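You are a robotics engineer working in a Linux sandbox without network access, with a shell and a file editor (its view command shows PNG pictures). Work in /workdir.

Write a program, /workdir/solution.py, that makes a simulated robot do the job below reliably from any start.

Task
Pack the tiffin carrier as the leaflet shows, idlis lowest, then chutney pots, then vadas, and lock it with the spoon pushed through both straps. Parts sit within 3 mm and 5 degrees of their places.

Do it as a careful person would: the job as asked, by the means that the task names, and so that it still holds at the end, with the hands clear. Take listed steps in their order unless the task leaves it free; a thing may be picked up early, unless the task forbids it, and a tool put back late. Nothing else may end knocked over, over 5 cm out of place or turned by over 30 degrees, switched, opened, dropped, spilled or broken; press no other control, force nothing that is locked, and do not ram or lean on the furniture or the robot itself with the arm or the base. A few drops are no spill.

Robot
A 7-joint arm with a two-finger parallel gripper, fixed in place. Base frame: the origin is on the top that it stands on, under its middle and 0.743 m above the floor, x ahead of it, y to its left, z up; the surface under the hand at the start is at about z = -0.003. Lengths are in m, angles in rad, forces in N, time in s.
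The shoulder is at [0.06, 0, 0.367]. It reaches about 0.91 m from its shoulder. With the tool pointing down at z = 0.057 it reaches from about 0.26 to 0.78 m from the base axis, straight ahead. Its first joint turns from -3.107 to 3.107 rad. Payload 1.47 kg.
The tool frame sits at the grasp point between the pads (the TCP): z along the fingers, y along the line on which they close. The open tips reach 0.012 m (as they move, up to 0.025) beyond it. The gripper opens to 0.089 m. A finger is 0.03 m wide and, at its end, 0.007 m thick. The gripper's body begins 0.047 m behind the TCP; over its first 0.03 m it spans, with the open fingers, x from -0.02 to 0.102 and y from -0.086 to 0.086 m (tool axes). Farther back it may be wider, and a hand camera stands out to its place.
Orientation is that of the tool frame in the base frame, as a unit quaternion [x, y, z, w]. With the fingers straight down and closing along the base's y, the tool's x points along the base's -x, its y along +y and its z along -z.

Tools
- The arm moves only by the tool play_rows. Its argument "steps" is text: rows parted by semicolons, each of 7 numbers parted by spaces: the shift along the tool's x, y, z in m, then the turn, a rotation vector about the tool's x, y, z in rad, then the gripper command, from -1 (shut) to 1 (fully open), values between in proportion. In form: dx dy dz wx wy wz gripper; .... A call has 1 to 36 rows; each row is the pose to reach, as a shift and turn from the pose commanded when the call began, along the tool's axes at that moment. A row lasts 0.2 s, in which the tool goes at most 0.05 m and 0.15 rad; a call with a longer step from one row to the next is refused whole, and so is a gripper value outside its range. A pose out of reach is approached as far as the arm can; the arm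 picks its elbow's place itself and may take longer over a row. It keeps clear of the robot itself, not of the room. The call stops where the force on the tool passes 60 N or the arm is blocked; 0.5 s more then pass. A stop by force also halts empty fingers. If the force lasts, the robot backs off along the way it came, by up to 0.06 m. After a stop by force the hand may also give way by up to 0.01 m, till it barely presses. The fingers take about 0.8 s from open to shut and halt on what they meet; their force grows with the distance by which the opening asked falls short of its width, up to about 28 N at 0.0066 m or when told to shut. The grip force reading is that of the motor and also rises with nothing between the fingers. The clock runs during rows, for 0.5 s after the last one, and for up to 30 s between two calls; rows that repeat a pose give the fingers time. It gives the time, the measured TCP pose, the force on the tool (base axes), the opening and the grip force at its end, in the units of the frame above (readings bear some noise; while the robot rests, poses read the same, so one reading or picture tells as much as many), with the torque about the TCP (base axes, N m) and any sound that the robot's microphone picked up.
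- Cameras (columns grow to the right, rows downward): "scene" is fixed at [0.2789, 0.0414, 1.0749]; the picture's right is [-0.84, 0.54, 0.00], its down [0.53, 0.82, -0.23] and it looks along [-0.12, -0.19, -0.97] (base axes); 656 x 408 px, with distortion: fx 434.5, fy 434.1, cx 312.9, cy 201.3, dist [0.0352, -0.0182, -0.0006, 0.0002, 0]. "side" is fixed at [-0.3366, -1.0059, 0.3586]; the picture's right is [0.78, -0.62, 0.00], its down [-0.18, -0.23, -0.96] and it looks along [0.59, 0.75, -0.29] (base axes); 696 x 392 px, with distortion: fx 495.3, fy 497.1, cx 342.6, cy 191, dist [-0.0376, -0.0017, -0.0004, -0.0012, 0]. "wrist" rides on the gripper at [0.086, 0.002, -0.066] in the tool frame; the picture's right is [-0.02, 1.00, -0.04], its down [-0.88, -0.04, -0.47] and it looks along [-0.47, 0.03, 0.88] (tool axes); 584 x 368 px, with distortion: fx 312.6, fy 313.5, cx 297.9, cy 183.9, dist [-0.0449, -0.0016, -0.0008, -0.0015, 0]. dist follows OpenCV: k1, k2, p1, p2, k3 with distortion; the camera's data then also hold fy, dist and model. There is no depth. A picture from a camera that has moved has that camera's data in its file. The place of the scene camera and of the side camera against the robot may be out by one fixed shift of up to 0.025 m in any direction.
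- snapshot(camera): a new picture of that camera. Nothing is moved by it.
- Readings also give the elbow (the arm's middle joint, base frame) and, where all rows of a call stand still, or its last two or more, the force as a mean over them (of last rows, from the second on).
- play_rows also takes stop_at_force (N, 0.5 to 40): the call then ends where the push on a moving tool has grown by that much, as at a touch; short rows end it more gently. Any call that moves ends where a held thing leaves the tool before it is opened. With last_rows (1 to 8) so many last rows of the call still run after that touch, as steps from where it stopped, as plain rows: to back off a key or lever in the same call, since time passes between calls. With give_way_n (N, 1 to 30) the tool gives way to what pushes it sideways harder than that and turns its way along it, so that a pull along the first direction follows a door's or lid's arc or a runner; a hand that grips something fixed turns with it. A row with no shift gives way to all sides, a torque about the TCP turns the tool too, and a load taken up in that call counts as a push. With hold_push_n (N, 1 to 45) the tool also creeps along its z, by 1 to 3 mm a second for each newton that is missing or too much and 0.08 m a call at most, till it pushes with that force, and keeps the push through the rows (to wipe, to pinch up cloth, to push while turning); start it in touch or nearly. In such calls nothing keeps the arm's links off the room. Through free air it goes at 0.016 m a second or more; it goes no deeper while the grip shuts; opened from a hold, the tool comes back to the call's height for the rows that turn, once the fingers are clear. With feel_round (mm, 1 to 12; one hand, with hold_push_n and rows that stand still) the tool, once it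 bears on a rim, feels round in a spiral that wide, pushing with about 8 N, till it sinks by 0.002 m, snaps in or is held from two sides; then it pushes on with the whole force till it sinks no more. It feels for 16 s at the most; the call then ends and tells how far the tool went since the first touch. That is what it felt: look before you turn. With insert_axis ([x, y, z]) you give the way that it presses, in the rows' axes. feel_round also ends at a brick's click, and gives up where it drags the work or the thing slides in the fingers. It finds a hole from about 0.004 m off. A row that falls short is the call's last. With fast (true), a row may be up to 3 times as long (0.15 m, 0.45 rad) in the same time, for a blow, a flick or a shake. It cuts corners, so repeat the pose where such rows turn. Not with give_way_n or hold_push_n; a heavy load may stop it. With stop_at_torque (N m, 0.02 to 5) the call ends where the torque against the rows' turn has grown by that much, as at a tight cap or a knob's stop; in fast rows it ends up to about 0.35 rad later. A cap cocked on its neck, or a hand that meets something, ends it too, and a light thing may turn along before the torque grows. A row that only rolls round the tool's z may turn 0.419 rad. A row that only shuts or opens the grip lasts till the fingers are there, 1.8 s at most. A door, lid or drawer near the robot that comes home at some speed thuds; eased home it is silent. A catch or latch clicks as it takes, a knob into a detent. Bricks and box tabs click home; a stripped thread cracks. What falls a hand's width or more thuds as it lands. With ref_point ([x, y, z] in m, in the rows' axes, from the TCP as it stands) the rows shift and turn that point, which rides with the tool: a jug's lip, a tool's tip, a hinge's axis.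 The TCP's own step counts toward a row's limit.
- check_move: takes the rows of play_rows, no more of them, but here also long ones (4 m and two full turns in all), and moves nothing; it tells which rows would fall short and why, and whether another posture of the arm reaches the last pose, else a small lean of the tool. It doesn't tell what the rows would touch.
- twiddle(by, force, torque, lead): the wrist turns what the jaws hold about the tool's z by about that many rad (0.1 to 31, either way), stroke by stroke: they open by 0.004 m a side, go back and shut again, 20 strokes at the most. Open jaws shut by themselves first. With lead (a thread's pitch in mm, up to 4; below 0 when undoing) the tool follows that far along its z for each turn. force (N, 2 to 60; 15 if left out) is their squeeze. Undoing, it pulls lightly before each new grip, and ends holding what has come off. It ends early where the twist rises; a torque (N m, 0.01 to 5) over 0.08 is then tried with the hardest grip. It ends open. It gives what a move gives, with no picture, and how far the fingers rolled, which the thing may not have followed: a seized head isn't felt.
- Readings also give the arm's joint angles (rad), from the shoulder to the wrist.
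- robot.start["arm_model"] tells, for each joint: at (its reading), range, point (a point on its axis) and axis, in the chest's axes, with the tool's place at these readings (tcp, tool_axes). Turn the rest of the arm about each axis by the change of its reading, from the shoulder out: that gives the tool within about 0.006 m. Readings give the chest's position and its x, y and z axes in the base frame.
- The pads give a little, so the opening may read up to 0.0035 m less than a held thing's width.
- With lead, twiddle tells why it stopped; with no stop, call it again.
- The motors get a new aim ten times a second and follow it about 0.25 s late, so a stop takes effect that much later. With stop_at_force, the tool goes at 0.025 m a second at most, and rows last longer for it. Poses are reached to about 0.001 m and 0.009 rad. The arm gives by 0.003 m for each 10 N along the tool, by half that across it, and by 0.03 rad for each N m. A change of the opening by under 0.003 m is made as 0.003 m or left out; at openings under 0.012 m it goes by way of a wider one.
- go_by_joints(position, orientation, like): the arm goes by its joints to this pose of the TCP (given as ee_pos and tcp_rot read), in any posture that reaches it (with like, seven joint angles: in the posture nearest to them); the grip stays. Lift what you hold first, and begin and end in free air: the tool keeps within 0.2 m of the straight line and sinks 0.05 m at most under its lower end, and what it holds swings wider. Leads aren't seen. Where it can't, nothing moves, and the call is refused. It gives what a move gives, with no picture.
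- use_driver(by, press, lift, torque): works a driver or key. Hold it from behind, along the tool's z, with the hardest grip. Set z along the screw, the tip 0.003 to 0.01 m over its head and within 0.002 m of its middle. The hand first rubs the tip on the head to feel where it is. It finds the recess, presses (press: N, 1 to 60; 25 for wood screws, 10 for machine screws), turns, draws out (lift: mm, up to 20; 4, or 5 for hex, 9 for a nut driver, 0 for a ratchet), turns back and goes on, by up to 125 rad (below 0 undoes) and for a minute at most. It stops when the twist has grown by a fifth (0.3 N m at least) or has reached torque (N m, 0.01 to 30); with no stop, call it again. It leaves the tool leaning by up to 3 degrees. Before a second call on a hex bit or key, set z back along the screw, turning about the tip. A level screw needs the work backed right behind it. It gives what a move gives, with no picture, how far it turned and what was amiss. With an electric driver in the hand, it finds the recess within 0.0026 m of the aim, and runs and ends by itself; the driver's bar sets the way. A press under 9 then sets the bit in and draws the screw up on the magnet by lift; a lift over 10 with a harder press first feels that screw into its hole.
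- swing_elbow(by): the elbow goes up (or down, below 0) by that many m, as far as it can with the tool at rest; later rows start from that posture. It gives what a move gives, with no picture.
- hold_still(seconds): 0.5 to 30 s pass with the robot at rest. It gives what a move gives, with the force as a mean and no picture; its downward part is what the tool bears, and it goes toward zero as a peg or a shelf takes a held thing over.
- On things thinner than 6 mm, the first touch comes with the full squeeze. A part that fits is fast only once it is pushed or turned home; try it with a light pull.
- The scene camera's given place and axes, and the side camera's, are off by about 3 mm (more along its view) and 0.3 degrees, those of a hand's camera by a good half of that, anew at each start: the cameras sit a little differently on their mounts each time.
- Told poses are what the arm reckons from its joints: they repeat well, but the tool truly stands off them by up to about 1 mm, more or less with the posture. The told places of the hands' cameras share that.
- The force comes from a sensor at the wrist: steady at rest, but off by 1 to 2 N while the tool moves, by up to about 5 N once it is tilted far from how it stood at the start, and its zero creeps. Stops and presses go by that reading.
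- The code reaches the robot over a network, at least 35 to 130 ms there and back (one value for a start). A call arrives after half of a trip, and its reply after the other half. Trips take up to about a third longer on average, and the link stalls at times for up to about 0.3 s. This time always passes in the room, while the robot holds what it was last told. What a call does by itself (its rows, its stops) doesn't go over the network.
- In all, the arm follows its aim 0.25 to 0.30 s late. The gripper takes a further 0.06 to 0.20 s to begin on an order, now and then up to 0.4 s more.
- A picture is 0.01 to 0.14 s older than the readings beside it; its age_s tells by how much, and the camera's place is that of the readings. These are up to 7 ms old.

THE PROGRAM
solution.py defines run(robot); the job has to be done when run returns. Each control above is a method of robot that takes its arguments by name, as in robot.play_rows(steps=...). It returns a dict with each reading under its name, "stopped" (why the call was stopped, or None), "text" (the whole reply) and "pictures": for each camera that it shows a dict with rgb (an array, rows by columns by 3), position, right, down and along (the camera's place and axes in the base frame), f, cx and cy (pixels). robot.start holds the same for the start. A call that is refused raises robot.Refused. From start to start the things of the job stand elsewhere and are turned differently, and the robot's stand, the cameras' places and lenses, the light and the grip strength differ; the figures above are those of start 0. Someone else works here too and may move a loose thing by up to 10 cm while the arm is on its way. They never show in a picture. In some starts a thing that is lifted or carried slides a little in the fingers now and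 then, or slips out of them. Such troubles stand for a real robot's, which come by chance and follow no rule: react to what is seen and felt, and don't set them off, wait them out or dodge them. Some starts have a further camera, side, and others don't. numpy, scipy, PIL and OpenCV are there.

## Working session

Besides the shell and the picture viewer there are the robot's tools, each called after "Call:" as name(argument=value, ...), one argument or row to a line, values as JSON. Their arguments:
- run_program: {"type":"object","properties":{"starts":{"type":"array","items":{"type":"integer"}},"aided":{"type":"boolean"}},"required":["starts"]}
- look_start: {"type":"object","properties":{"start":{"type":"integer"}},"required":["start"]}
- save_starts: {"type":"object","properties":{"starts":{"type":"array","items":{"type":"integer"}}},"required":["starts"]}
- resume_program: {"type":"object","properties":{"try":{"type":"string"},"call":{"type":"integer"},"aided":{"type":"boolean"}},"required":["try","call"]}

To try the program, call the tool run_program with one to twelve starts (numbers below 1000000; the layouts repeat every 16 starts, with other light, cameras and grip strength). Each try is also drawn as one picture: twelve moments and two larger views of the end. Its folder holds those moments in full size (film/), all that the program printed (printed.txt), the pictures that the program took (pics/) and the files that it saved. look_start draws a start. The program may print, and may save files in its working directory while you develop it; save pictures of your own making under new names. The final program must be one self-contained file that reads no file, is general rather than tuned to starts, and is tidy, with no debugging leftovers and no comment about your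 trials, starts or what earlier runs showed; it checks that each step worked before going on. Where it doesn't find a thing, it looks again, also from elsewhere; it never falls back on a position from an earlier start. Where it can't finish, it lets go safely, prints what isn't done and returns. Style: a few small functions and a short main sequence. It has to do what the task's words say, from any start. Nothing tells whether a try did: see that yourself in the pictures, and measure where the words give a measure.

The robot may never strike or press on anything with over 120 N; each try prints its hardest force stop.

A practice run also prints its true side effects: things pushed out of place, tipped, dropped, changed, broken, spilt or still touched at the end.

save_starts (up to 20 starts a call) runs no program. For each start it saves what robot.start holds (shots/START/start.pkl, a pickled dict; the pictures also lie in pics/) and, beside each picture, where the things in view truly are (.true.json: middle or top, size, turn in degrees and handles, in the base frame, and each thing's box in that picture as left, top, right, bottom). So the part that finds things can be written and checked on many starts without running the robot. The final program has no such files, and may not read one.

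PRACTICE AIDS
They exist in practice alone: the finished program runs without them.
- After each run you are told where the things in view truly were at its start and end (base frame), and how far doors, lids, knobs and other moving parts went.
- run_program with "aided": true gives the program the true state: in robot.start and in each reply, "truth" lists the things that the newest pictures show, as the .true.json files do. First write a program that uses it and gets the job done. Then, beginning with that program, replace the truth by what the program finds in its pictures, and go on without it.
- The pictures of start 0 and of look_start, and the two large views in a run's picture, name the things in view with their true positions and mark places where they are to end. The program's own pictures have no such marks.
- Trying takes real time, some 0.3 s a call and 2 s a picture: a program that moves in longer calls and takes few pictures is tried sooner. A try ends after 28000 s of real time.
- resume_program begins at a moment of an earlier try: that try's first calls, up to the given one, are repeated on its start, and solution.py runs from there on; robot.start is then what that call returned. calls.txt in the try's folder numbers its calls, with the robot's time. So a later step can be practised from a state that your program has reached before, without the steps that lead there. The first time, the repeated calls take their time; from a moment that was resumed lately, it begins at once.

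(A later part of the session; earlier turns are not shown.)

Call:
run_program(
  starts=[16,17,18,19,20,53,24,25,26,28,13,31],
  aided=true,
)

```text
start 16: the program ran to its end; ended at 2185 s after 1693 calls; force stops 0; side effects: tiffin vada0 broken; picture: runs/041_start16/film.png
truly, at the start (base frame, m): tiffin frame middle [0.207, -0.243, 0.09], turned 92.0 degrees; tiffin tin middle [0.211, -0.036, 0.025], turned 81.0 degrees; tiffin tin middle [0.359, -0.068, 0.025], turned 123.0 degrees; tiffin tin middle [0.236, 0.112, 0.025], turned 77.0 degrees; tiffin lid middle [0.391, 0.086, 0.016], turned -177.0 degrees; idli middle [0.349, -0.362, 0.007], turned 166.0 degrees; idli middle [0.176, -0.411, 0.012], turned -160.0 degrees; idli middle [0.126, -0.527, 0.012], turned -76.0 degrees; idli middle [0.274, -0.607, 0.012], turned -150.0 degrees; chutney pot middle [0.299, -0.531, 0.017], turned -64.0 degrees; chutney pot middle [0.236, -0.675, 0.017], turned -174.0 degrees; chutney pot middle [0.17, -0.63, 0.017], turned -138.0 degrees; vada middle [0.242, -0.453, 0.012], turned 174.0 degrees; vada middle [0.215, -0.548, 0.012], turned 16.0 degrees; vada middle [0.104, -0.608, 0.012], turned 32.0 degrees; tiffin handle middle [0.084, -0.494, 0.027], turned 67.0 degrees
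truly, at the end (base frame, m): tiffin frame middle [0.207, -0.243, 0.09], turned 92.0 degrees; tiffin tin middle [0.208, -0.243, 0.111], turned 79.0 degrees; tiffin tin middle [0.207, -0.243, 0.025], turned 74.0 degrees; tiffin tin middle [0.206, -0.243, 0.068], turned -92.0 degrees; tiffin lid middle [0.208, -0.244, 0.144], turned 115.0 degrees; idli middle [0.233, -0.266, 0.018], turned 157.0 degrees; idli middle [0.184, -0.269, 0.018], turned -174.0 degrees; idli middle [0.181, -0.22, 0.018], turned -38.0 degrees; idli middle [0.23, -0.216, 0.018], turned -39.0 degrees; chutney pot middle [0.223, -0.213, 0.066], turned 78.0 degrees; chutney pot middle [0.225, -0.27, 0.066], turned -172.0 degrees; chutney pot middle [0.174, -0.244, 0.066], turned -59.0 degrees; vada middle [0.174, -0.242, 0.104], turned -107.0 degrees; vada middle [0.224, -0.213, 0.104], turned 157.0 degrees; vada middle [0.225, -0.272, 0.104], turned 54.0 degrees; tiffin handle middle [0.207, -0.244, 0.186], turned 92.0 degrees
Starting over with the vada: nothing is between the fingers
Starting over with the vada: nothing is between the fingers
Starting over with the vada: nothing is between the fingers
Starting over with the handle: it slipped out of the fingers

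start 17: the program ran to its end; ended at 1725 s after 1223 calls; force stops 0; side effects: none; picture: runs/041_start17/film.png
truly, at the start (base frame, m): tiffin frame middle [0.334, -0.259, 0.076], turned -5.0 degrees; tiffin tin middle [0.37, -0.448, 0.019], turned -136.0 degrees; tiffin tin middle [0.203, -0.617, 0.019], turned -42.0 degrees; tiffin tin middle [0.339, -0.594, 0.019], turned -38.0 degrees; tiffin lid middle [0.2, -0.474, 0.011], turned 67.0 degrees; idli middle [0.29, 0.081, 0.006], turned -177.0 degrees; idli middle [0.275, -0.051, 0.006], turned 174.0 degrees; idli middle [0.423, -0.034, 0.006], turned -45.0 degrees; idli middle [0.414, -0.11, 0.006], turned 72.0 degrees; chutney pot middle [0.328, -0.095, 0.011], turned 73.0 degrees; chutney pot middle [0.359, -0.019, 0.011], turned -125.0 degrees; chutney pot middle [0.4, 0.02, 0.011], turned -38.0 degrees; vada middle [0.358, 0.085, 0.006], turned 170.0 degrees; vada middle [0.291, 0.019, 0.006], turned 2.0 degrees; vada middle [0.434, 0.086, 0.006], turned 26.0 degrees; tiffin handle middle [0.053, -0.477, 0.016], turned 75.0 degrees
truly, at the end (base frame, m): tiffin frame middle [0.334, -0.259, 0.076], turned -5.0 degrees; tiffin tin middle [0.334, -0.258, 0.056], turned -120.0 degrees; tiffin tin middle [0.334, -0.259, 0.094], turned -8.0 degrees; tiffin tin middle [0.334, -0.259, 0.019], turned -17.0 degrees; tiffin lid middle [0.334, -0.26, 0.123], turned 91.0 degrees; idli middle [0.31, -0.28, 0.012], turned 128.0 degrees; idli middle [0.354, -0.282, 0.012], turned 5.0 degrees; idli middle [0.357, -0.239, 0.012], turned 23.0 degrees; idli middle [0.314, -0.235, 0.012], turned -98.0 degrees; chutney pot middle [0.337, -0.23, 0.054], turned -7.0 degrees; chutney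 pot middle [0.358, -0.276, 0.054], turned -115.0 degrees; chutney pot middle [0.308, -0.27, 0.054], turned 146.0 degrees; vada middle [0.308, -0.272, 0.087], turned -45.0 degrees; vada middle [0.359, -0.276, 0.087], turned -174.0 degrees; vada middle [0.338, -0.23, 0.087], turned 67.0 degrees; tiffin handle middle [0.335, -0.259, 0.159], turned 175.0 degrees
Starting over with the pot: something is in the way of the pot
Starting over with the pot: the pot is not where it was
Starting over with the spoon: the hand does not get up

start 18: the program ran to its end; ended at 175 s after 79 calls; force stops 0; side effects: none; picture: runs/041_start18/film.png
truly, at the start (base frame, m): tiffin frame middle [0.315, -0.267, 0.092], turned 104.0 degrees; tiffin tin middle [0.229, 0.056, 0.028], turned -62.0 degrees; tiffin tin middle [0.408, -0.076, 0.028], turned -132.0 degrees; tiffin tin middle [0.376, 0.063, 0.028], turned -75.0 degrees; tiffin lid middle [0.242, -0.087, 0.018], turned 130.0 degrees; idli middle [0.466, -0.363, 0.015], turned -125.0 degrees; idli middle [0.522, -0.436, 0.015], turned -130.0 degrees; idli middle [0.531, -0.502, 0.015], turned -10.0 degrees; idli middle [0.583, -0.536, 0.015], turned -160.0 degrees; chutney pot middle [0.469, -0.498, 0.02], turned -10.0 degrees; chutney pot middle [0.367, -0.514, 0.02], turned 51.0 degrees; chutney pot middle [0.425, -0.424, 0.02], turned 104.0 degrees; vada middle [0.336, -0.444, 0.015], turned 136.0 degrees; vada middle [0.408, -0.594, 0.015], turned -164.0 degrees; vada middle [0.499, -0.555, 0.015], turned 173.0 degrees; tiffin handle middle [0.257, -0.653, 0.026], turned -93.0 degrees
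truly, at the end (base frame, m): tiffin frame middle [0.315, -0.267, 0.092], turned 104.0 degrees; tiffin tin middle [0.229, 0.056, 0.028], turned -62.0 degrees; tiffin tin middle [0.408, -0.076, 0.028], turned -132.0 degrees; tiffin tin middle [0.376, 0.063, 0.028], turned -75.0 degrees; tiffin lid middle [0.242, -0.087, 0.018], turned 130.0 degrees; idli middle [0.466, -0.363, 0.015], turned -125.0 degrees; idli middle [0.522, -0.436, 0.015], turned -130.0 degrees; idli middle [0.531, -0.502, 0.015], turned -10.0 degrees; idli middle [0.583, -0.536, 0.015], turned -160.0 degrees; chutney pot middle [0.469, -0.498, 0.02], turned -10.0 degrees; chutney pot middle [0.367, -0.514, 0.02], turned 51.0 degrees; chutney pot middle [0.425, -0.424, 0.02], turned 104.0 degrees; vada middle [0.336, -0.444, 0.015], turned 136.0 degrees; vada middle [0.408, -0.594, 0.015], turned -164.0 degrees; vada middle [0.499, -0.555, 0.015], turned 173.0 degrees; tiffin handle middle [0.257, -0.653, 0.026], turned -93.0 degrees
Stopped, as not found: idli. Not packed: tin, idli, idli, idli, idli, tin, pot, pot, pot, tin, vada, vada, vada, lid, handle, spoon

start 19: the program ran to its end; ended at 1888 s after 1355 calls; force stops 0; side effects: none; picture: runs/041_start19/film.png
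truly, at the start (base frame, m): tiffin frame middle [0.252, 0.01, 0.089], turned -177.0 degrees; tiffin tin middle [0.202, 0.277, 0.023], turned -176.0 degrees; tiffin tin middle [0.343, 0.218, 0.023], turned -96.0 degrees; tiffin tin middle [0.399, 0.353, 0.023], turned 114.0 degrees; tiffin lid middle [0.259, 0.411, 0.014], turned 38.0 degrees; idli middle [0.413, -0.008, 0.005], turned 9.0 degrees; idli middle [0.234, -0.149, 0.01], turned 138.0 degrees; idli middle [0.363, -0.292, 0.01], turned 51.0 degrees; idli middle [0.215, -0.262, 0.01], turned -126.0 degrees; chutney pot middle [0.313, -0.175, 0.015], turned 50.0 degrees; chutney pot middle [0.359, -0.356, 0.015], turned 65.0 degrees; chutney pot middle [0.208, -0.326, 0.015], turned 43.0 degrees; vada middle [0.373, -0.197, 0.01], turned 177.0 degrees; vada middle [0.284, -0.266, 0.01], turned 169.0 degrees; vada middle [0.275, -0.329, 0.01], turned 3.0 degrees; tiffin handle middle [0.0, -0.292, 0.021], turned -104.0 degrees
truly, at the end (base frame, m): tiffin frame middle [0.248, 0.011, 0.089], turned -154.0 degrees; tiffin tin middle [0.247, 0.012, 0.11], turned -149.0 degrees; tiffin tin middle [0.248, 0.012, 0.067], turned -90.0 degrees; tiffin tin middle [0.247, 0.011, 0.024], turned 100.0 degrees; tiffin lid middle [0.248, 0.012, 0.144], turned 1.0 degrees; idli middle [0.235, -0.022, 0.016], turned -146.0 degrees; idli middle [0.281, -0.001, 0.016], turned 23.0 degrees; idli middle [0.213, 0.023, 0.016], turned -122.0 degrees; idli middle [0.258, 0.045, 0.016], turned -5.0 degrees; chutney pot middle [0.262, -0.02, 0.065], turned 21.0 degrees; chutney pot middle [0.266, 0.039, 0.065], turned 157.0 degrees; chutney pot middle [0.214, 0.015, 0.065], turned -91.0 degrees; vada middle [0.262, -0.019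, 0.103], turned 56.0 degrees; vada middle [0.266, 0.04, 0.103], turned -90.0 degrees; vada middle [0.214, 0.015, 0.103], turned -134.0 degrees; tiffin handle middle [0.248, 0.01, 0.185], turned 25.0 degrees
Starting over with the pot: the pot is not where it was
Starting over with the vada: the vada slipped out of the fingers

start 20: the program ran to its end; ended at 613 s after 476 calls; force stops 0; side effects: tiffin idli0 broken; picture: runs/041_start20/film.png
truly, at the start (base frame, m): tiffin frame middle [0.365, -0.23, 0.079], turned 37.0 degrees; tiffin tin middle [0.359, 0.023, 0.019], turned 73.0 degrees; tiffin tin middle [0.222, 0.004, 0.019], turned 7.0 degrees; tiffin tin middle [0.341, 0.155, 0.019], turned -83.0 degrees; tiffin lid middle [0.204, 0.136, 0.01], turned 125.0 degrees; idli middle [0.463, -0.586, 0.006], turned -28.0 degrees; idli middle [0.379, -0.392, 0.006], turned -90.0 degrees; idli middle [0.477, -0.504, 0.006], turned -144.0 degrees; idli middle [0.329, -0.471, 0.006], turned 117.0 degrees; chutney pot middle [0.39, -0.563, 0.011], turned 156.0 degrees; chutney pot middle [0.466, -0.43, 0.011], turned -61.0 degrees; chutney pot middle [0.399, -0.472, 0.011], turned -91.0 degrees; vada middle [0.431, -0.373, 0.006], turned -12.0 degrees; vada middle [0.329, -0.588, 0.006], turned -151.0 degrees; vada middle [0.321, -0.412, 0.006], turned -30.0 degrees; tiffin handle middle [0.272, -0.5, 0.02], turned -83.0 degrees
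truly, at the end (base frame, m): tiffin frame middle [0.365, -0.23, 0.079], turned 37.0 degrees; tiffin tin middle [0.359, 0.023, 0.019], turned 73.0 degrees; tiffin tin middle [0.222, 0.004, 0.019], turned 7.0 degrees; tiffin tin middle [0.365, -0.23, 0.019], turned -116.0 degrees; tiffin lid middle [0.204, 0.136, 0.01], turned 125.0 degrees; idli middle [0.463, -0.587, 0.006], turned -29.0 degrees; idli middle [0.379, -0.392, 0.006], turned -90.0 degrees; idli middle [0.477, -0.504, 0.006], turned -144.0 degrees; idli middle [0.328, -0.47, 0.006], turned 114.0 degrees; chutney pot middle [0.39, -0.563, 0.011], turned 156.0 degrees; chutney pot middle [0.466, -0.43, 0.011], turned -61.0 degrees; chutney pot middle [0.399, -0.472, 0.011], turned -91.0 degrees; vada middle [0.431, -0.373, 0.006], turned -12.0 degrees; vada middle [0.329, -0.588, 0.006], turned -151.0 degrees; vada middle [0.321, -0.412, 0.006], turned -30.0 degrees; tiffin handle middle [0.262, -0.471, 0.02], turned -83.0 degrees
Starting over with the idli: the idli slipped out of the fingers
Starting over with the idli: the idli slipped out of the fingers
Starting over with the idli: the idli slipped out of the fingers
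Starting over with the idli: the idli slipped out of the fingers
Starting over with the idli: the idli slipped out of the fingers
Stopped, as the idli is not to be found. Not packed: idli, idli, idli, idli, tin, pot, pot, pot, tin, vada, vada, vada, lid, handle, spoon

start 53: the program ran to its end; ended at 1666 s after 1134 calls; force stops 0; side effects: none; picture: runs/041_start53/film.png
truly, at the start (base frame, m): tiffin frame middle [0.245, 0.014, 0.09], turned -175.0 degrees; tiffin tin middle [0.159, 0.361, 0.025], turned 156.0 degrees; tiffin tin middle [0.184, 0.216, 0.025], turned -79.0 degrees; tiffin tin middle [0.316, 0.374, 0.025], turned 59.0 degrees; tiffin lid middle [0.328, 0.223, 0.015], turned 124.0 degrees; idli middle [0.391, 0.019, 0.007], turned 109.0 degrees; idli middle [0.416, -0.323, 0.012], turned -36.0 degrees; idli middle [0.302, -0.17, 0.012], turned -135.0 degrees; idli middle [0.243, -0.176, 0.012], turned -143.0 degrees; chutney pot middle [0.373, -0.161, 0.017], turned 26.0 degrees; chutney pot middle [0.341, -0.228, 0.017], turned 77.0 degrees; chutney pot middle [0.339, -0.313, 0.017], turned 34.0 degrees; vada middle [0.275, -0.326, 0.012], turned -20.0 degrees; vada middle [0.412, -0.251, 0.012], turned 140.0 degrees; vada middle [0.257, -0.244, 0.012], turned -111.0 degrees; tiffin handle middle [0.2, -0.269, 0.027], turned 105.0 degrees
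truly, at the end (base frame, m): tiffin frame middle [0.24, 0.016, 0.09], turned 160.0 degrees; tiffin tin middle [0.24, 0.016, 0.068], turned 46.0 degrees; tiffin tin middle [0.241, 0.016, 0.111], turned 171.0 degrees; tiffin tin middle [0.24, 0.015, 0.026], turned -11.0 degrees; tiffin lid middle [0.24, 0.016, 0.144], turned 72.0 degrees; idli middle [0.208, 0.001, 0.018], turned -121.0 degrees; idli middle [0.225, 0.048, 0.018], turned 108.0 degrees; idli middle [0.273, 0.03, 0.018], turned -91.0 degrees; idli middle [0.255, -0.017, 0.018], turned -154.0 degrees; chutney pot middle [0.229, -0.017, 0.066], turned -43.0 degrees; chutney pot middle [0.273, 0.021, 0.066], turned 111.0 degrees; chutney pot middle [0.22, 0.041, 0.066], turned -156.0 degrees; vada middle [0.22, 0.041, 0.103], turned 143.0 degrees; vada middle [0.273, 0.021, 0.103], turned 150.0 degrees; vada middle [0.23, -0.015, 0.103], turned 113.0 degrees; tiffin handle middle [0.241, 0.015, 0.185], turned 160.0 degrees
Starting over with the pot: the pot is not where it was

start 24: the program ran to its end; ended at 1608 s after 1106 calls; force stops 0; side effects: none; picture: runs/041_start24/film.png
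truly, at the start (base frame, m): tiffin frame middle [0.3, -0.216, 0.077], turned 77.0 degrees; tiffin tin middle [0.375, 0.052, 0.02], turned -25.0 degrees; tiffin tin middle [0.241, 0.027, 0.02], turned -40.0 degrees; tiffin tin middle [0.347, 0.183, 0.02], turned -30.0 degrees; tiffin lid middle [0.214, 0.179, 0.012], turned -38.0 degrees; idli middle [0.427, -0.193, 0.004], turned -156.0 degrees; idli middle [0.458, -0.431, 0.008], turned 177.0 degrees; idli middle [0.34, -0.521, 0.008], turned -64.0 degrees; idli middle [0.444, -0.556, 0.008], turned 66.0 degrees; chutney pot middle [0.4, -0.452, 0.013], turned 57.0 degrees; chutney pot middle [0.322, -0.377, 0.013], turned 79.0 degrees; chutney pot middle [0.468, -0.493, 0.013], turned -31.0 degrees; vada middle [0.396, -0.262, 0.004], turned -91.0 degrees; vada middle [0.338, -0.451, 0.008], turned -129.0 degrees; vada middle [0.39, -0.545, 0.008], turned -116.0 degrees; tiffin handle middle [0.276, -0.467, 0.022], turned 90.0 degrees
truly, at the end (base frame, m): tiffin frame middle [0.3, -0.216, 0.077], turned 77.0 degrees; tiffin tin middle [0.3, -0.217, 0.02], turned -99.0 degrees; tiffin tin middle [0.3, -0.217, 0.095], turned 167.0 degrees; tiffin tin middle [0.3, -0.216, 0.058], turned -122.0 degrees; tiffin lid middle [0.301, -0.217, 0.124], turned -131.0 degrees; idli middle [0.273, -0.233, 0.014], turned 100.0 degrees; idli middle [0.317, -0.242, 0.014], turned 120.0 degrees; idli middle [0.285, -0.191, 0.014], turned 103.0 degrees; idli middle [0.326, -0.2, 0.014], turned -117.0 degrees; chutney pot middle [0.33, -0.223, 0.056], turned 88.0 degrees; chutney pot middle [0.291, -0.188, 0.056], turned -129.0 degrees; chutney pot middle [0.28, -0.237, 0.056], turned -104.0 degrees; vada middle [0.328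, -0.224, 0.089], turned 55.0 degrees; vada middle [0.279, -0.237, 0.089], turned 168.0 degrees; vada middle [0.291, -0.189, 0.089], turned 42.0 degrees; tiffin handle middle [0.3, -0.216, 0.16], turned 77.0 degrees

start 25: the program ran to its end; ended at 1533 s after 1131 calls; force stops 0; side effects: tiffin spoon is still touched; picture: runs/041_start25/film.png
truly, at the start (base frame, m): tiffin frame middle [0.343, -0.365, 0.081], turned 130.0 degrees; tiffin tin middle [0.254, -0.614, 0.025], turned -70.0 degrees; tiffin tin middle [0.422, -0.743, 0.025], turned 160.0 degrees; tiffin tin middle [0.418, -0.602, 0.025], turned 132.0 degrees; tiffin lid middle [0.292, -0.758, 0.017], turned 60.0 degrees; idli middle [0.313, -0.068, 0.013], turned -102.0 degrees; idli middle [0.358, 0.014, 0.013], turned 68.0 degrees; idli middle [0.43, -0.114, 0.013], turned -106.0 degrees; idli middle [0.432, -0.179, 0.013], turned 152.0 degrees; chutney pot middle [0.444, -0.061, 0.017], turned -46.0 degrees; chutney pot middle [0.456, 0.009, 0.017], turned 38.0 degrees; chutney pot middle [0.29, -0.169, 0.017], turned -154.0 degrees; vada middle [0.346, -0.162, 0.013], turned 69.0 degrees; vada middle [0.368, -0.073, 0.013], turned -106.0 degrees; vada middle [0.294, 0.006, 0.013], turned -153.0 degrees; tiffin handle middle [0.13, -0.638, 0.022], turned 91.0 degrees
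truly, at the end (base frame, m): tiffin frame middle [0.342, -0.364, 0.081], turned 130.0 degrees; tiffin tin middle [0.342, -0.362, 0.025], turned -50.0 degrees; tiffin tin middle [0.341, -0.363, 0.099], turned -138.0 degrees; tiffin tin middle [0.341, -0.363, 0.062], turned 142.0 degrees; tiffin lid middle [0.341, -0.364, 0.127], turned 80.0 degrees; idli middle [0.373, -0.364, 0.018], turned 43.0 degrees; idli middle [0.339, -0.394, 0.018], turned -66.0 degrees; idli middle [0.313, -0.36, 0.018], turned 35.0 degrees; idli middle [0.344, -0.334, 0.018], turned -27.0 degrees; chutney pot middle [0.315, -0.354, 0.06], turned 130.0 degrees; chutney pot middle [0.347, -0.391, 0.06], turned -32.0 degrees; chutney pot middle [0.365, -0.345, 0.06], turned 36.0 degrees; vada middle [0.347, -0.391, 0.092], turned 64.0 degrees; vada middle [0.315, -0.355, 0.092], turned 70.0 degrees; vada middle [0.364, -0.345, 0.092], turned 67.0 degrees; tiffin handle middle [0.343, -0.365, 0.163], turned 130.0 degrees
Starting over with the spoon: a pose is out of reach
Starting over with the spoon: the way is out of reach
Starting over with the spoon: the spoon's tip misses the strap
Stopped, as the way is out of reach. Not packed: spoon

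start 26: the program ran to its end; ended at 1866 s after 1416 calls; force stops 0; side effects: none; picture: runs/041_start26/film.png
truly, at the start (base frame, m): tiffin frame middle [0.377, -0.276, 0.078], turned -77.0 degrees; tiffin tin middle [0.196, 0.11, 0.021], turned 72.0 degrees; tiffin tin middle [0.22, -0.026, 0.021], turned -27.0 degrees; tiffin tin middle [0.326, 0.149, 0.021], turned 16.0 degrees; tiffin lid middle [0.364, -0.009, 0.012], turned 149.0 degrees; idli middle [0.502, -0.407, 0.008], turned 64.0 degrees; idli middle [0.38, -0.413, 0.008], turned -162.0 degrees; idli middle [0.492, -0.533, 0.008], turned 5.0 degrees; idli middle [0.344, -0.513, 0.008], turned -172.0 degrees; chutney pot middle [0.432, -0.501, 0.013], turned 65.0 degrees; chutney pot middle [0.439, -0.583, 0.013], turned 56.0 degrees; chutney pot middle [0.352, -0.617, 0.013], turned 37.0 degrees; vada middle [0.445, -0.435, 0.008], turned -94.0 degrees; vada middle [0.506, -0.476, 0.008], turned -31.0 degrees; vada middle [0.498, -0.61, 0.008], turned -149.0 degrees; tiffin handle middle [0.18, -0.546, 0.018], turned -95.0 degrees
truly, at the end (base frame, m): tiffin frame middle [0.377, -0.277, 0.078], turned -77.0 degrees; tiffin tin middle [0.377, -0.277, 0.059], turned 76.0 degrees; tiffin tin middle [0.377, -0.277, 0.097], turned -15.0 degrees; tiffin tin middle [0.376, -0.277, 0.02], turned -51.0 degrees; tiffin lid middle [0.376, -0.277, 0.127], turned 122.0 degrees; idli middle [0.393, -0.251, 0.014], turned 37.0 degrees; idli middle [0.404, -0.294, 0.014], turned 119.0 degrees; idli middle [0.36, -0.304, 0.014], turned -34.0 degrees; idli middle [0.35, -0.261, 0.014], turned -148.0 degrees; chutney pot middle [0.357, -0.256, 0.057], turned 89.0 degrees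; chutney pot middle [0.407, -0.271, 0.057], turned -55.0 degrees; chutney pot middle [0.369, -0.306, 0.057], turned 5.0 degrees; vada middle [0.369, -0.306, 0.09], turned -144.0 degrees; vada middle [0.406, -0.271, 0.09], turned -6.0 degrees; vada middle [0.356, -0.255, 0.09], turned 73.0 degrees; tiffin handle middle [0.377, -0.276, 0.163], turned -77.0 degrees
Starting over with the spoon: the spoon's tip misses the strap

start 28: the program ran to its end; ended at 1505 s after 1084 calls; force stops 0; side effects: none; picture: runs/041_start28/film.png
truly, at the start (base frame, m): tiffin frame middle [0.35, 0.298, 0.083], turned 174.0 degrees; tiffin tin middle [0.252, 0.089, 0.025], turned 19.0 degrees; tiffin tin middle [0.221, -0.055, 0.025], turned 61.0 degrees; tiffin tin middle [0.412, -0.07, 0.025], turned 161.0 degrees; tiffin lid middle [0.409, 0.082, 0.016], turned -153.0 degrees; idli middle [0.298, 0.674, 0.012], turned 147.0 degrees; idli middle [0.354, 0.659, 0.012], turned 155.0 degrees; idli middle [0.438, 0.537, 0.012], turned -176.0 degrees; idli middle [0.447, 0.477, 0.012], turned 25.0 degrees; chutney pot middle [0.446, 0.656, 0.017], turned -89.0 degrees; chutney pot middle [0.453, 0.6, 0.017], turned 164.0 degrees; chutney pot middle [0.295, 0.475, 0.017], turned 17.0 degrees; vada middle [0.379, 0.592, 0.012], turned 167.0 degrees; vada middle [0.307, 0.574, 0.012], turned -14.0 degrees; vada middle [0.356, 0.503, 0.012], turned -143.0 degrees; tiffin handle middle [0.257, 0.574, 0.026], turned 91.0 degrees
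truly, at the end (base frame, m): tiffin frame middle [0.35, 0.298, 0.083], turned 175.0 degrees; tiffin tin middle [0.349, 0.298, 0.063], turned -65.0 degrees; tiffin tin middle [0.35, 0.299, 0.102], turned 177.0 degrees; tiffin tin middle [0.349, 0.298, 0.024], turned -154.0 degrees; tiffin lid middle [0.35, 0.298, 0.132], turned -118.0 degrees; idli middle [0.375, 0.318, 0.018], turned 102.0 degrees; idli middle [0.325, 0.278, 0.018], turned -114.0 degrees; idli middle [0.371, 0.273, 0.018], turned 90.0 degrees; idli middle [0.328, 0.322, 0.018], turned -150.0 degrees; chutney pot middle [0.323, 0.285, 0.061], turned 51.0 degrees; chutney pot middle [0.352, 0.327, 0.061], turned 14.0 degrees; chutney pot middle [0.374, 0.281, 0.061], turned -72.0 degrees; vada middle [0.375, 0.281, 0.095], turned 82.0 degrees; vada middle [0.353, 0.328, 0.095], turned 41.0 degrees; vada middle [0.323, 0.285, 0.095], turned -8.0 degrees; tiffin handle middle [0.35, 0.299, 0.169], turned -5.0 degrees

start 13: the program ran to its end; ended at 2310 s after 1676 calls; force stops 0; side effects: none; picture: runs/041_start13/film.png
truly, at the start (base frame, m): tiffin frame middle [0.408, -0.023, 0.077], turned 95.0 degrees; tiffin tin middle [0.214, -0.097, 0.018], turned -103.0 degrees; tiffin tin middle [0.328, -0.202, 0.018], turned -151.0 degrees; tiffin tin middle [0.228, -0.293, 0.018], turned 148.0 degrees; tiffin lid middle [0.123, -0.206, 0.009], turned 87.0 degrees; idli middle [0.72, 0.09, 0.005], turned -12.0 degrees; idli middle [0.632, 0.035, 0.005], turned -160.0 degrees; idli middle [0.673, 0.214, 0.005], turned -74.0 degrees; idli middle [0.721, 0.241, 0.005], turned -110.0 degrees; chutney pot middle [0.608, 0.181, 0.01], turned -178.0 degrees; chutney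 pot middle [0.566, 0.138, 0.01], turned -69.0 degrees; chutney pot middle [0.797, 0.128, 0.01], turned 50.0 degrees; vada middle [0.507, -0.166, 0.001], turned -171.0 degrees; vada middle [0.663, 0.136, 0.005], turned -48.0 degrees; vada middle [0.734, 0.165, 0.005], turned 179.0 degrees; tiffin handle middle [0.735, 0.037, 0.019], turned -151.0 degrees
truly, at the end (base frame, m): tiffin frame middle [0.406, -0.025, 0.077], turned 97.0 degrees; tiffin tin middle [0.407, -0.026, 0.096], turned 173.0 degrees; tiffin tin middle [0.407, -0.026, 0.057], turned -155.0 degrees; tiffin tin middle [0.406, -0.026, 0.018], turned 164.0 degrees; tiffin lid middle [0.407, -0.025, 0.126], turned 164.0 degrees; idli middle [0.432, -0.046, 0.011], turned -70.0 degrees; idli middle [0.427, 0.0, 0.011], turned -107.0 degrees; idli middle [0.382, -0.005, 0.011], turned -10.0 degrees; idli middle [0.387, -0.05, 0.011], turned 69.0 degrees; chutney pot middle [0.376, -0.029, 0.055], turned 169.0 degrees; chutney pot middle [0.419, 0.002, 0.055], turned -8.0 degrees; chutney pot middle [0.424, -0.049, 0.055], turned -8.0 degrees; vada middle [0.424, -0.049, 0.089], turned 150.0 degrees; vada middle [0.377, -0.029, 0.089], turned -55.0 degrees; vada middle [0.419, 0.002, 0.089], turned -126.0 degrees; tiffin handle middle [0.407, -0.026, 0.164], turned 96.0 degrees

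start 31: the program ran to its end; ended at 1648 s after 1217 calls; force stops 0; side effects: none; picture: runs/041_start31/film.png
truly, at the start (base frame, m): tiffin frame middle [0.337, -0.283, 0.072], turned -82.0 degrees; tiffin tin middle [0.218, 0.048, 0.016], turned 15.0 degrees; tiffin tin middle [0.367, -0.072, 0.016], turned -157.0 degrees; tiffin tin middle [0.372, 0.065, 0.016], turned 14.0 degrees; tiffin lid middle [0.218, -0.088, 0.008], turned 125.0 degrees; idli middle [0.484, -0.278, 0.0], turned 172.0 degrees; idli middle [0.398, -0.529, 0.004], turned 120.0 degrees; idli middle [0.536, -0.543, 0.004], turned -134.0 degrees; idli middle [0.467, -0.614, 0.004], turned -143.0 degrees; chutney pot middle [0.46, -0.539, 0.008], turned -89.0 degrees; chutney pot middle [0.521, -0.616, 0.008], turned -35.0 degrees; chutney pot middle [0.409, -0.624, 0.008], turned 65.0 degrees; vada middle [0.46, -0.43, 0.004], turned -141.0 degrees; vada middle [0.393, -0.466, 0.004], turned -140.0 degrees; vada middle [0.504, -0.485, 0.004], turned 108.0 degrees; tiffin handle middle [0.342, -0.554, 0.017], turned 90.0 degrees
truly, at the end (base frame, m): tiffin frame middle [0.338, -0.283, 0.072], turned -80.0 degrees; tiffin tin middle [0.34, -0.283, 0.09], turned -3.0 degrees; tiffin tin middle [0.339, -0.283, 0.016], turned 171.0 degrees; tiffin tin middle [0.34, -0.283, 0.053], turned -39.0 degrees; tiffin lid middle [0.338, -0.284, 0.119], turned 132.0 degrees; idli middle [0.365, -0.301, 0.009], turned 163.0 degrees; idli middle [0.358, -0.258, 0.009], turned -92.0 degrees; idli middle [0.32, -0.308, 0.009], turned 115.0 degrees; idli middle [0.315, -0.265, 0.009], turned 16.0 degrees; chutney pot middle [0.369, -0.279, 0.051], turned 154.0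 degrees; chutney pot middle [0.324, -0.261, 0.051], turned 174.0 degrees; chutney pot middle [0.329, -0.31, 0.051], turned 24.0 degrees; vada middle [0.371, -0.278, 0.084], turned -50.0 degrees; vada middle [0.324, -0.262, 0.084], turned -132.0 degrees; vada middle [0.332, -0.309, 0.084], turned 61.0 degrees; tiffin handle middle [0.337, -0.284, 0.155], turned 100.0 degrees
```

```bash
cd /workdir; ./fin 041; grep -h GAUGE runs/041*/log.txt | sed -E 's/ +/ /g; s/tilt0//' | paste - - -; ./rs 041
```

```text
13: t1.1 i1.5 i1.4 i1.6 i1.2 t1.5 p0.5 p1.5 p0.5 t1.5 v1.0 v1.7 v1.5 l1.2 h1.5
16: t0.8 i1.1 i1.6 i1.1 i1.1 t1.1 p1.3 p1.0 p0.5 t1.0 v1.1 v1.7 v2.2 l1.5 h1.2
17: t0.7 i1.0 i0.8 i0.8 i0.2 t1.0 p1.4 p0.3 p0.5 t0.3 v0.9 v1.1 v1.5 l1.0 h1.0
18: t- i- i- i- i- t- p- p- p- t- v- v- v- l- h-
19: t1.0 i1.8 i1.6 i1.8 i1.1 t1.1 p0.8 p1.8 p1.1 t1.6 v1.5 v1.8 v0.7 l1.0 h1.2
20: t0.0 i- i- i- i- t39.5 p- p- p- t- v- v- v- l- h-
24: t1.0 i1.9 i1.0 i0.7 i0.5 t0.3 p0.6 p0.3 p1.8 t1.0 v0.9 v1.2 v1.5 l1.4 h0.4
25: t2.0 i2.0 i0.6 i2.7 i0.6 t1.4 p0.3 p1.3 p1.2 t1.4 v0.9 v1.3 v0.6 l1.3 h1.4
26: t1.3 i0.7 i0.4 i0.4 i1.0 t0.0 p0.7 p1.0 p1.4 t0.2 v1.0 v1.0 v0.8 l1.0 h1.1
28: t1.1 i1.1 i1.0 i1.1 i1.7 t1.0 p0.4 p0.7 p1.2 t1.0 v0.4 v0.4 v0.4 l0.0 h1.2
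31: t1.0 i2.4 i0.9 i2.0 i2.5 t2.1 p4.6 p1.1 p2.8 t2.1 v4.7 v4.1 v4.6 l1.1 h1.5
53: t1.0 i1.4 i0.2 i0.2 i1.1 t0.5 p0.9 p1.4 p1.9 t1.0 v1.1 v1.5 v1.5 l0.5 h1.5
GAUGE 2.0 ERR [-0.1 -1.1 -2.5]  dyaw-0.0	GAUGE 0.6 ERR [ 0.2 0.8 -1.2]  dyaw-0.2	GAUGE 0.6 ERR [-0. -0.1 -0.3]  dyaw-0.3
GAUGE inf ERR [-0.7 0.4 -1. ]  dyaw0.3	GAUGE inf ERR [-1. 0.3 -1. ]  dyaw0.1	GAUGE inf ERR [-1. -0.2 -1. ]  dyaw-0.3
GAUGE 0.4 ERR [-0.1 -0.6 -0.1]  dyaw-0.4	GAUGE 0.3 ERR [-0.7 0.1 -0.6]  dyaw-0.4	GAUGE inf ERR [ 0.7 -0.9 -0.1]  dyaw0.5
GAUGE inf ERR [ 0.9 -0.9 -0.1]  dyaw-0.5	GAUGE inf ERR [ 0.8 -0.9 -0.1]  dyaw0.4	GAUGE 0.8 ERR [-0.2 -1.2 -1. ]  dyaw0.3
GAUGE 0.9 ERR [ 0.1 -0.1 -0.5]  dyaw0.3	GAUGE 0.5 ERR [-0.3 -0.6 -0.8]  dyaw-0.0	GAUGE inf ERR [-1. -1.4 -0.2]  dyaw-0.4
GAUGE inf ERR [-0.9 -1. -0.2]  dyaw-0.4	GAUGE inf ERR [-0.8 -0.6 -0.2]  dyaw0.1	
13: t1.7/1.4 > t1.7/1.4 > t1.6/1.4 > t1.5/1.4 > t1.5/1.4 i2.8/3.4 > i0.8/0.9 i5.2/5.0 > i0.9/1.1 i8.3/8.6 > i2.2/1.7 > i0.6/1.1 i8.6/7.9 > i1.2/1.1 t1.6/1.4 > t0.4/0.0 p2.5/3.0 > p0.9/0.9 p2.3/2.1 > p0.3/0.9 p2.9/2.6 > p0.7/1.1 t1.5/1.0 > t1.2/1.0 v2.2/2.2 > v0.9/1.6 v1.8/2.1 > v1.1/1.5 v2.3/2.7 > v0.7/1.0 ~ l1.0/1.0 h0.9/1.5 s2.2
16: t0.1/0.3 i0.9/1.3 i5.5/4.5 > i1.2/1.4 i4.6/4.1 > i1.6/1.5 i4.0/3.8 > i0.9/1.3 ~ t0.4/0.0 ~ p1.6/1.3 p0.7/1.0 p0.6/0.5 t1.6/1.4 > t1.3/1.4 v1.0/1.0 v1.1/1.6 ! ! ! v2.6/2.4 > v0.3/3.3 l2.5/2.3 > l2.3/2.3 > l2.1/1.5 > l2.2/1.5 > l1.9/1.5 ! ~ h1.4/1.1 s2.3 > s0.4
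17: ~ t0.4/1.0 i0.1/1.0 i3.5/4.0 > i0.3/1.2 i2.1/2.2 > i0.8/1.2 i0.1/1.4 t1.9/2.3 > t2.6/3.6 > t1.0/1.1 p0.6/0.6 ! p0.0/0.3 ! p0.2/0.5 t0.3/0.2 v0.5/0.8 v0.7/1.1 v0.6/1.5 l0.3/1.0 h1.1/1.0 ! ~ s2.5 > s0.6
18: 
19: t1.6/1.0 > t1.8/1.0 > t1.4/1.0 i1.5/1.3 i2.6/2.1 > i2.3/2.1 > > i2.2/3.0 > i2.4/3.0 > i0.5/1.7 i0.5/0.9 ~ i3.0/3.7 > i0.3/1.5 t0.8/1.1 ~ p3.2/3.2 > p1.9/1.3 > p1.5/1.3 p1.1/1.8 ! p0.9/0.9 t1.3/1.6 v1.1/0.8 v0.6/0.8 ! v0.2/0.9 ~ l1.2/1.4 ~ h1.2/1.0 s0.7
20: t0.6/0.0 ! ! ! ! !
24: ~ t0.9/1.0 i1.9/1.9 > i0.1/0.8 i1.4/2.3 i3.8/3.5 > i0.5/0.9 i4.2/3.3 > i2.2/1.4 > i1.1/0.6 t0.8/0.2 p0.5/0.6 ~ p0.7/0.3 ~ p2.2/1.4 > p1.1/1.8 t0.3/0.3 v0.5/1.0 v1.0/1.3 v0.6/1.5 l1.0/1.4 ~ h0.5/0.4 s2.8 > s1.2
25: t1.7/2.1 > t1.4/1.2 i1.6/0.6 i2.3/2.4 > i0.5/0.6 i1.6/2.7 i1.5/0.8 ~ t2.3/2.4 > t1.0/1.6 p1.1/0.3 p0.9/1.3 p1.5/1.2 ~ t1.4/1.6 v0.7/0.4 v0.9/1.3 v0.8/0.6 l0.3/1.3 h1.0/1.6 ! ! ~ ~ !
26: ~ t0.8/1.6 i1.1/1.8 i2.3/2.5 > i0.2/1.4 i2.8/2.8 > i0.2/0.7 > i0.4/0.7 i1.4/2.5 ~ t0.8/1.0 p0.7/1.3 p0.2/1.1 p0.7/1.3 ~ t1.3/1.4 v1.8/2.6 > v1.0/0.4 v0.5/1.0 v1.2/0.7 l2.9/2.8 > l0.3/1.1 ~ h0.9/1.0 ~ ! ~ s3.0 > s2.2 > s0.6
28: ~ t0.6/1.0 i1.5/0.3 i2.6/2.1 > i0.4/1.0 > i0.1/1.0 i0.7/0.9 i0.2/0.9 t1.1/1.4 p0.8/0.7 p0.3/0.9 p0.5/0.5 ~ t0.9/1.5 v0.4/0.8 v0.2/1.0 v0.5/0.6 ~ l1.7/2.3 > l0.6/1.1 ~ h0.7/1.1 ~ ~ s3.7 > s2.8
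31: ~ t1.7/1.6 > t1.4/2.1 i0.6/1.6 i1.3/1.6 i1.8/2.6 > i0.6/0.8 i0.2/1.6 t0.9/1.0 p1.2/1.0 p0.3/0.6 p0.4/0.8 t2.9/2.4 > t1.1/1.6 v0.2/1.7 v0.5/1.2 v1.4/3.1 ~ l3.5/3.2 > l1.5/1.1 ~ h0.9/1.5 ~ s1.2
53: t0.7/0.3 i0.9/1.0 i2.3/3.2 > i2.4/3.2 > i1.1/0.7 i0.6/0.7 i0.6/1.4 ~ t0.1/0.0 ! p0.1/0.7 p0.5/0.7 p0.9/1.3 ~ t0.2/0.8 v4.0/4.6 > v0.7/1.2 v0.6/0.6 v0.1/0.9 l0.6/1.1 h1.2/1.5 s7.4 > s1.9
```

```bash
cd /workdir && grep -c "GAUGE inf" runs/041*/log.txt | grep -v ":0"; ./lg 041_start19 36 50; echo; grep -B1 -E "^(PLAN|TROUBLE)" runs/041_start20/log.txt | grep -E "STATE|PLAN" | cut -c1-150
```

```text
runs/041_start19/log.txt:3
runs/041_start25/log.txt:3
runs/041_start53/log.txt:3
 #36 hold [264. 314.5 330.2] y-32.3 l-0.1 F [0.08, 0.08, -0.09] g88.8/0.1 
 #37 snap s008
stock pot[312.6 -174.6 -2.] y0.0 s0.79 ERR [-0.4 0.4 -1.]
stock pot[358.3 -356.3 -2.] y-0.0 s0.76 ERR [-0.7 -0.3 -1.]
stock pot[207. -325.7 -2.] y0.0 s0.74 ERR [-1. 0.3 -1.]
stock vada[371.8 -196.7 -2.] y0.0 s0.76 ERR [-1.2 0.3 -1.]
stock vada[283.5 -265.7 -2.] y-0.0 s0.76 ERR [-0.5 0.3 -1.]
stock vada[273.8 -329.3 -2.] y-0.0 s0.72 ERR [-1.2 -0.3 -1.]
stock tin[201.7 277.9 -2.] y0.0 s0.43 ERR [-0.3 0.9 0.]
stock tin[342. 219. -2.] y0.0 s0.40 ERR [-1. 1. 0.]
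stock tin[398.4 353.4 -2.] y0.0 s0.41 ERR [-0.6 0.4 0.]
stock frame[251.3 10.6 -6.] y3.4 s0.41 ERR [-0.7 0.6 -1.] dyaw0.4
stock leaflet[471.3 10.6 -6.] y-3.0 s0.76 no truth
stock spoon[123.8 -312.5 -2.] y-87.4 s0.41 no truth
stock lid[258.1 411.9 -2.] y0.0 s0.36 ERR [-0.9 0.9 0.]
stock handle[-0.1 -291.3 -2.1] y75.8 s0.48 ERR [-0.1 0.7 2.9] dyaw-0.2
stock idli[412.1 -7. -6.] y0.0 s0.85 ERR [-0.9 1. -1.]
stock idli[362.4 -291.7 -2.] y-0.0 s0.85 ERR [-0.6 0.3 -1.]
stock idli[232.8 -148.5 -2.] y-0.0 s0.72 ERR [-1.2 0.5 -1.]
stock idli[214.7 -261.7 -2.] y0.0 s0.66 ERR [-0.3 0.3 -1.]
scale 1.0837417290299771 [1.08] table -0.005976459939710558 mount [-1.7269 -0.0656 1.8741 0.0587 -1.0083 -0.7836] [[np.float64(0.47), np.float64(0.37), np.float64(0.42), 
sides {np.int64(0): 43.6, np.int64(-23): 51.6, np.int64(23): 38.2, np.int64(180): 341.2, np.int64(157): 369.7, np.int64(203): 339.5}
 pose c0.2 180.0 [-0.005 0. 0.0069 -12. 0.]
 #38 play 1 [263.9 314.5 330.2] y-32.3 l-0.1 F [0.04, 0.1, 0.03] g0.0/19.4 
 #39 go_b [339.5 15. 330.] y-176.6 l-11.9 F [0.0, -0.1, 0.3] g0.0/19.5 
 #41 play 5 [261.1 11.6 249.7] y-176.6 l-11.9 F [0.2, -0.2, 0.3] g0.0/19.4 
 #42 play 36 @2 [260.7 12.5 82.8] y-176.5 l-12.0 F [0.2, -0.2, 0.3] g0.0/19.4 TOUCH36
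 #43 play 10 @2 [261.2 12.1 81.4] y-176.5 l-11.7 F [0.1, -0.3, 0.2] g0.0/20.3 TOUCH2
 #44 play 4 [261.7 11.3 111.3] y-176.6 l-12.1 F [0.0, -0.2, 0.5] g0.0/20.0 
 #45 play 6 [261.6 12.4 250.8] y-176.8 l-11.9 F [0.3, -0.2, 0.4] g0.0/19.0 
 #46 play 1 [261.1 12.2 249.9] y-176.8 l-12.1 F [0.15, -0.21, 0.38] g88.8/0.1 
 pose c2.1 78 [0.055 0. 0.26 18. 0.089]
 #47 play 1 [261.1 12.2 249.9] y-176.8 l-12.1 F [0.1, -0.2, 0.4] g88.8/0.1 
 #48 play 5 [339.7 17.6 330.4] y-176.8 l-12.1 F [0.0, -0.2, 0.4] g88.8/0.2 
 #49 go_b [324.6 90.6 329.7] y81.5 l18.3 F [-0.6, -0.2, 0.1] g88.8/0.0 

STATE 67
PLAN tin[341.3 154.4  -4.1] y0.0 t0.0 s0.44 c0.0 [-0.     -0.0596  0.0207  0.      0.003 ] [220.      0.014 330.      0.   ]
STATE 110
PLAN idli[ 329.4 -471.7   -4.1] y-0.0 t0.0 s0.79 c1.0 [0.006  0.     0.0056 6.     0.0417] [125.      0.014 210.      0.   ]
STATE 169
PLAN idli[ 329.3 -471.2   -4.1] y-0.0 t0.0 s0.66 c1.0 [0.006  0.     0.0056 6.     0.0417] [120.      0.014 210.      0.   ]
STATE 233
PLAN idli[ 329.4 -471.1   -4.1] y-0.0 t0.0 s0.68 c1.0 [0.006  0.     0.0056 6.     0.0417] [120.      0.014 210.      0.   ]
STATE 295
PLAN idli[ 328.9 -471.4   -4.1] y-0.0 t0.0 s0.66 c1.0 [0.006  0.     0.0056 6.     0.0417] [105.      0.014 210.      0.   ]
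STATE 363
PLAN idli[ 462.9 -587.2   -4.1] y-0.0 t0.0 s0.79 c1.0 [0.006  0.     0.0056 6.     0.0417] [105.      0.014 210.      0.   ]
```

```bash
cd /workdir && ./lg 041_start25 38 44 | tail -5;  ./lg 041_start53 38 44 | tail -4; echo; awk '/#119 /,/#146 /' runs/041_start20/log.txt | sed -E 's/ M \[[^]]*\]//; s/ q \[[^]]*\]//; s/ +/ /g; s/ y\S+ l\S+ r\S+//' | cut -c1-150
```

```text
 #39 play 1 [380.9 -559.4 330.1] y-144.8 l0.0 F [-0.05, 0.24, -0.02] g0.0/20.2 
 #40 go_b [346.9 -369.3 329.6] y130.5 l-0.1 F [0.1, 0.7, -0.3] g0.0/20.1 
 #42 play 4 [347.6 -370.3 250.3] y130.5 l-0.1 F [0.4, 0.3, 0.2] g0.0/19.7 
 #43 play 36 @2 [346.8 -369.7 74.] y130.5 l-0.1 F [0.2, 0.5, 0.3] g0.0/20.4 
 #44 play 7 @2 [347. -369.9 60.] y130.5 l-0.1 F [0.5, 0.3, 0.6] g0.0/20.1 TOUCH5
 #41 play 5 [254.7 14.5 249.9] y-174.9 l-12.0 F [-0.4, 0.1, 0.2] g0.0/18.4 
 #42 play 36 @2 [254.4 15.3 81.2] y-174.9 l-12.0 F [-0.1, -0.1, -0.1] g0.0/18.9 TOUCH36
 #43 play 9 @2 [254.6 15.5 79.3] y-174.9 l-11.7 F [-1.2, 0.1, 1.3] g0.0/17.8 TOUCH2
 #44 play 4 [254.7 15.3 109.8] y-174.9 l-12.1 F [0.2, 0.4, -0.5] g0.0/17.9 

 #119 play 15 stop_at=3 t197 [ 324.5 -464.2 55. ] F [0.3, -0.7, 0.4] g56.2/0.1 
 #120 hold t198 [ 324.3 -463.9 55. ] F [0.3, -0.43, 0.21] g56.2/0.1 
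 #121 snap s016
track idli[ 329.3 -471.1 -4.1] y-0.0 t0.0 s0.66 by [ 0. -0.1 0. ] ERR [ 0.3 -0.1 -0.1] tilt0 was0.63 +0
 #122 play 1 t199 [ 324.3 -463.9 55. ] F [0.3, -0.2, 0.0] g56.2/0.2 
 #123 play 10 stop_at=3 t202 [ 324.8 -464.2 25.2] F [0.0, -0.5, 0.5] g56.2/0.1 
 #124 play 1 t203 [ 324.5 -464.3 26.4] F [0.15, -0.51, 0.09] g41.0/0.0 
 #125 hold t204 [ 324.5 -464.3 26.4] F [0.17, -0.58, 0.07] g41.0/0.1 
 #126 hold t205 [ 324.5 -464.3 26.4] F [0.16, -0.58, 0.08] g41.0/0.1 
 #127 hold t206 [ 324.5 -464.3 26.4] F [0.21, -0.59, 0.07] g41.0/0.2 
 #128 hold t207 [ 324.5 -464.3 26.4] F [0.18, -0.58, 0.09] g41.0/0.1 
 squeeze -0.6 0.12
 #129 play 1 t208 [ 324.5 -464.3 26.3] F [0.16, -0.59, 0.06] g46.0/0.1 
 #130 play 1 t210 [ 324.5 -464.3 26.3] F [0.18, -0.63, 0.16] g40.6/1.0 
 #131 hold t211 [ 324.5 -464.3 26.3] F [0.15, -0.63, 0.18] g40.2/0.7 
 #132 hold t212 [ 324.5 -464.3 26.3] F [0.18, -0.62, 0.14] g40.2/0.6 
 #133 hold t213 [ 324.5 -464.3 26.2] F [0.17, -0.61, 0.13] g40.6/1.1 
 #134 hold t214 [ 324.5 -464.3 26.2] F [0.19, -0.58, 0.07] g40.2/1.0 
 squeeze -1.3 0.85
 #135 play 7 t216 [ 324.4 -463.9 86. ] F [-0.2, -0.2, 0.2] g40.2/0.2 
 #136 play 10 t219 [ 324.4 -464.7 329.4] F [0.1, -0.5, 0.1] g40.2/0.0 
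 #137 go_b t222 [ 363.3 -254.7 329.3] F [0.0, -0.4, 0.3] g40.2/0.1 
 #138 check_move every row is in reach
 #139 play 5 t224 [ 364. -255.8 226.3] F [-0.1, -0.5, 0.7] g40.2/0.1 
 #140 hold t226 [ 364. -255.8 226.3] F [-0.15, -0.66, 0.52] g40.2/0.1 
 #141 snap s017
 #142 hold t227 [ 364. -255.8 226.3] F [-0.15, -0.64, 0.52] g40.2/0.0 
 #143 hold t228 [ 364. -255.8 226.3] F [-0.16, -0.62, 0.48] g40.2/0.0 
 #144 hold t229 [ 364. -255.8 226.3] F [-0.16, -0.66, 0.48] g40.2/0.0 
 #145 hold t230 [ 364. -255.8 226.3] F [-0.16, -0.66, 0.48] g40.2/0.2 
TROUBLE the idli slipped out of the fingers
 #146 hold t231 [ 364. -255.8 226.3] F [-0.12, -0.66, 0.49] g40.2/0.0 
```

```bash
cd /workdir && cat sq; ./sq 041 | cut -c1-420; grep -n "find_again" runs/041_start20/log.txt | cut -c1-150
```

```text
#!/usr/bin/env python3
import sys,glob,re
for d in sorted(glob.glob(f'/workdir/runs/{sys.argv[1]}*'),key=lambda s:int(s.split('start')[1])):
    out=[]
    for seg in open(d+'/log.txt').read().split('\nPLAN ')[1:]:
        S=re.findall(r'squeeze (\S+) (\S+)',seg)
        if S: A=[float(b) for b in re.findall(r' g[\d.]+/([\d.]+)',seg.split('FELL')[0])]; out.append('%s%d:%s/%.1f/%.0f'%(seg[0],len(S),S[-1][0],float(S[-1][1]),max(A)))
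    print(d.split('start')[1]+':',' '.join(out))
13: i3:-1.7/1.4/2 i3:-1.7/1.8/2 i2:-1.3/0.8/1 i3:-1.7/1.8/2 v3:-1.4/1.8/2 v6:-3.2/2.2/3 v5:-2.2/3.5/4
16: i1:-0.6/1.2/2 i2:-1.0/1.4/2 i2:-1.0/1.1/1 i2:-1.0/1.6/2 v4:-1.8/2.0/2 v7:-3.3/2.0/2 v10:-5.4/0.3/2 v10:-6.0/0.7/1 v10:-6.0/1.8/2 v9:-5.6/2.8/3
17: i7:-3.9/0.8/1 i2:-1.3/0.8/1 i3:-1.7/0.8/1 i3:-2.0/0.8/1 v2:-1.0/7.3/19 v1:-0.6/2.1/3 v4:-2.1/1.9/2
18: 
19: i2:-1.0/1.3/2 i6:-3.2/0.9/1 i3:-1.4/1.6/2 i1:-0.6/0.9/1 v2:-1.0/1.8/8 v6:-2.9/2.0/3 v2:-1.0/1.9/2 v2:-1.0/1.9/2
20: i2:-1.3/0.8/1 i3:-1.7/1.1/2 i2:-1.0/0.7/1 i3:-1.7/0.7/1 i6:-3.8/0.8/20
24: i3:-1.7/3.0/11 i1:-0.6/1.0/1 i3:-1.7/2.0/2 i3:-2.0/1.6/2 v3:-1.7/2.0/2 v1:-0.6/3.6/4 v1:-0.6/2.9/3
25: i3:-2.0/1.3/1 i2:-1.3/1.5/11 i3:-2.0/0.8/1 i5:-2.8/1.6/2 v4:-2.1/2.1/2 v2:-1.0/2.0/2 v2:-1.0/1.9/2
26: i3:-2.0/0.8/2 i2:-1.3/1.0/2 i7:-4.8/1.0/1 i7:-4.5/0.8/1 v1:-0.6/3.6/4 v1:-0.6/3.5/4 v3:-1.7/1.9/3
28: i4:-2.7/0.9/2 i1:-0.6/0.8/1 i4:-2.1/1.7/2 i4:-2.1/1.0/2 v1:-0.6/2.0/2 v1:-0.6/5.7/6 v1:-0.6/2.3/3
31: i4:-2.4/1.8/2 i3:-1.7/1.1/2 i2:-1.3/1.1/1 i2:-1.3/0.8/1 v5:-2.2/2.0/2 v5:-2.5/2.3/3 v3:-1.4/2.1/3
53: i2:-1.0/1.8/2 i6:-3.8/1.7/2 i2:-1.3/1.0/1 i2:-1.3/1.1/1 v3:-1.4/2.1/2 v5:-2.8/2.0/3 v3:-1.4/1.9/2
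222:find_again [idli[ 329.3 -471.2   -3.4] y-0.0 t0.0 s0.79]
296:find_again [idli[ 329.4 -471.1   -3.2] y-0.0 t0.0 s0.80]
367:find_again [idli[ 328.9 -471.4   -3.7] y-0.0 t0.0 s0.80]
445:find_again [idli[ 328.4 -471.2   -3.4] y-0.0 t0.0 s0.76]
540:find_again []
553:find_again []
566:find_again []
588:    bench.find_again(thing, here, bench.target(kind, place))
590:  File "solution.py", line 887, in find_again
```

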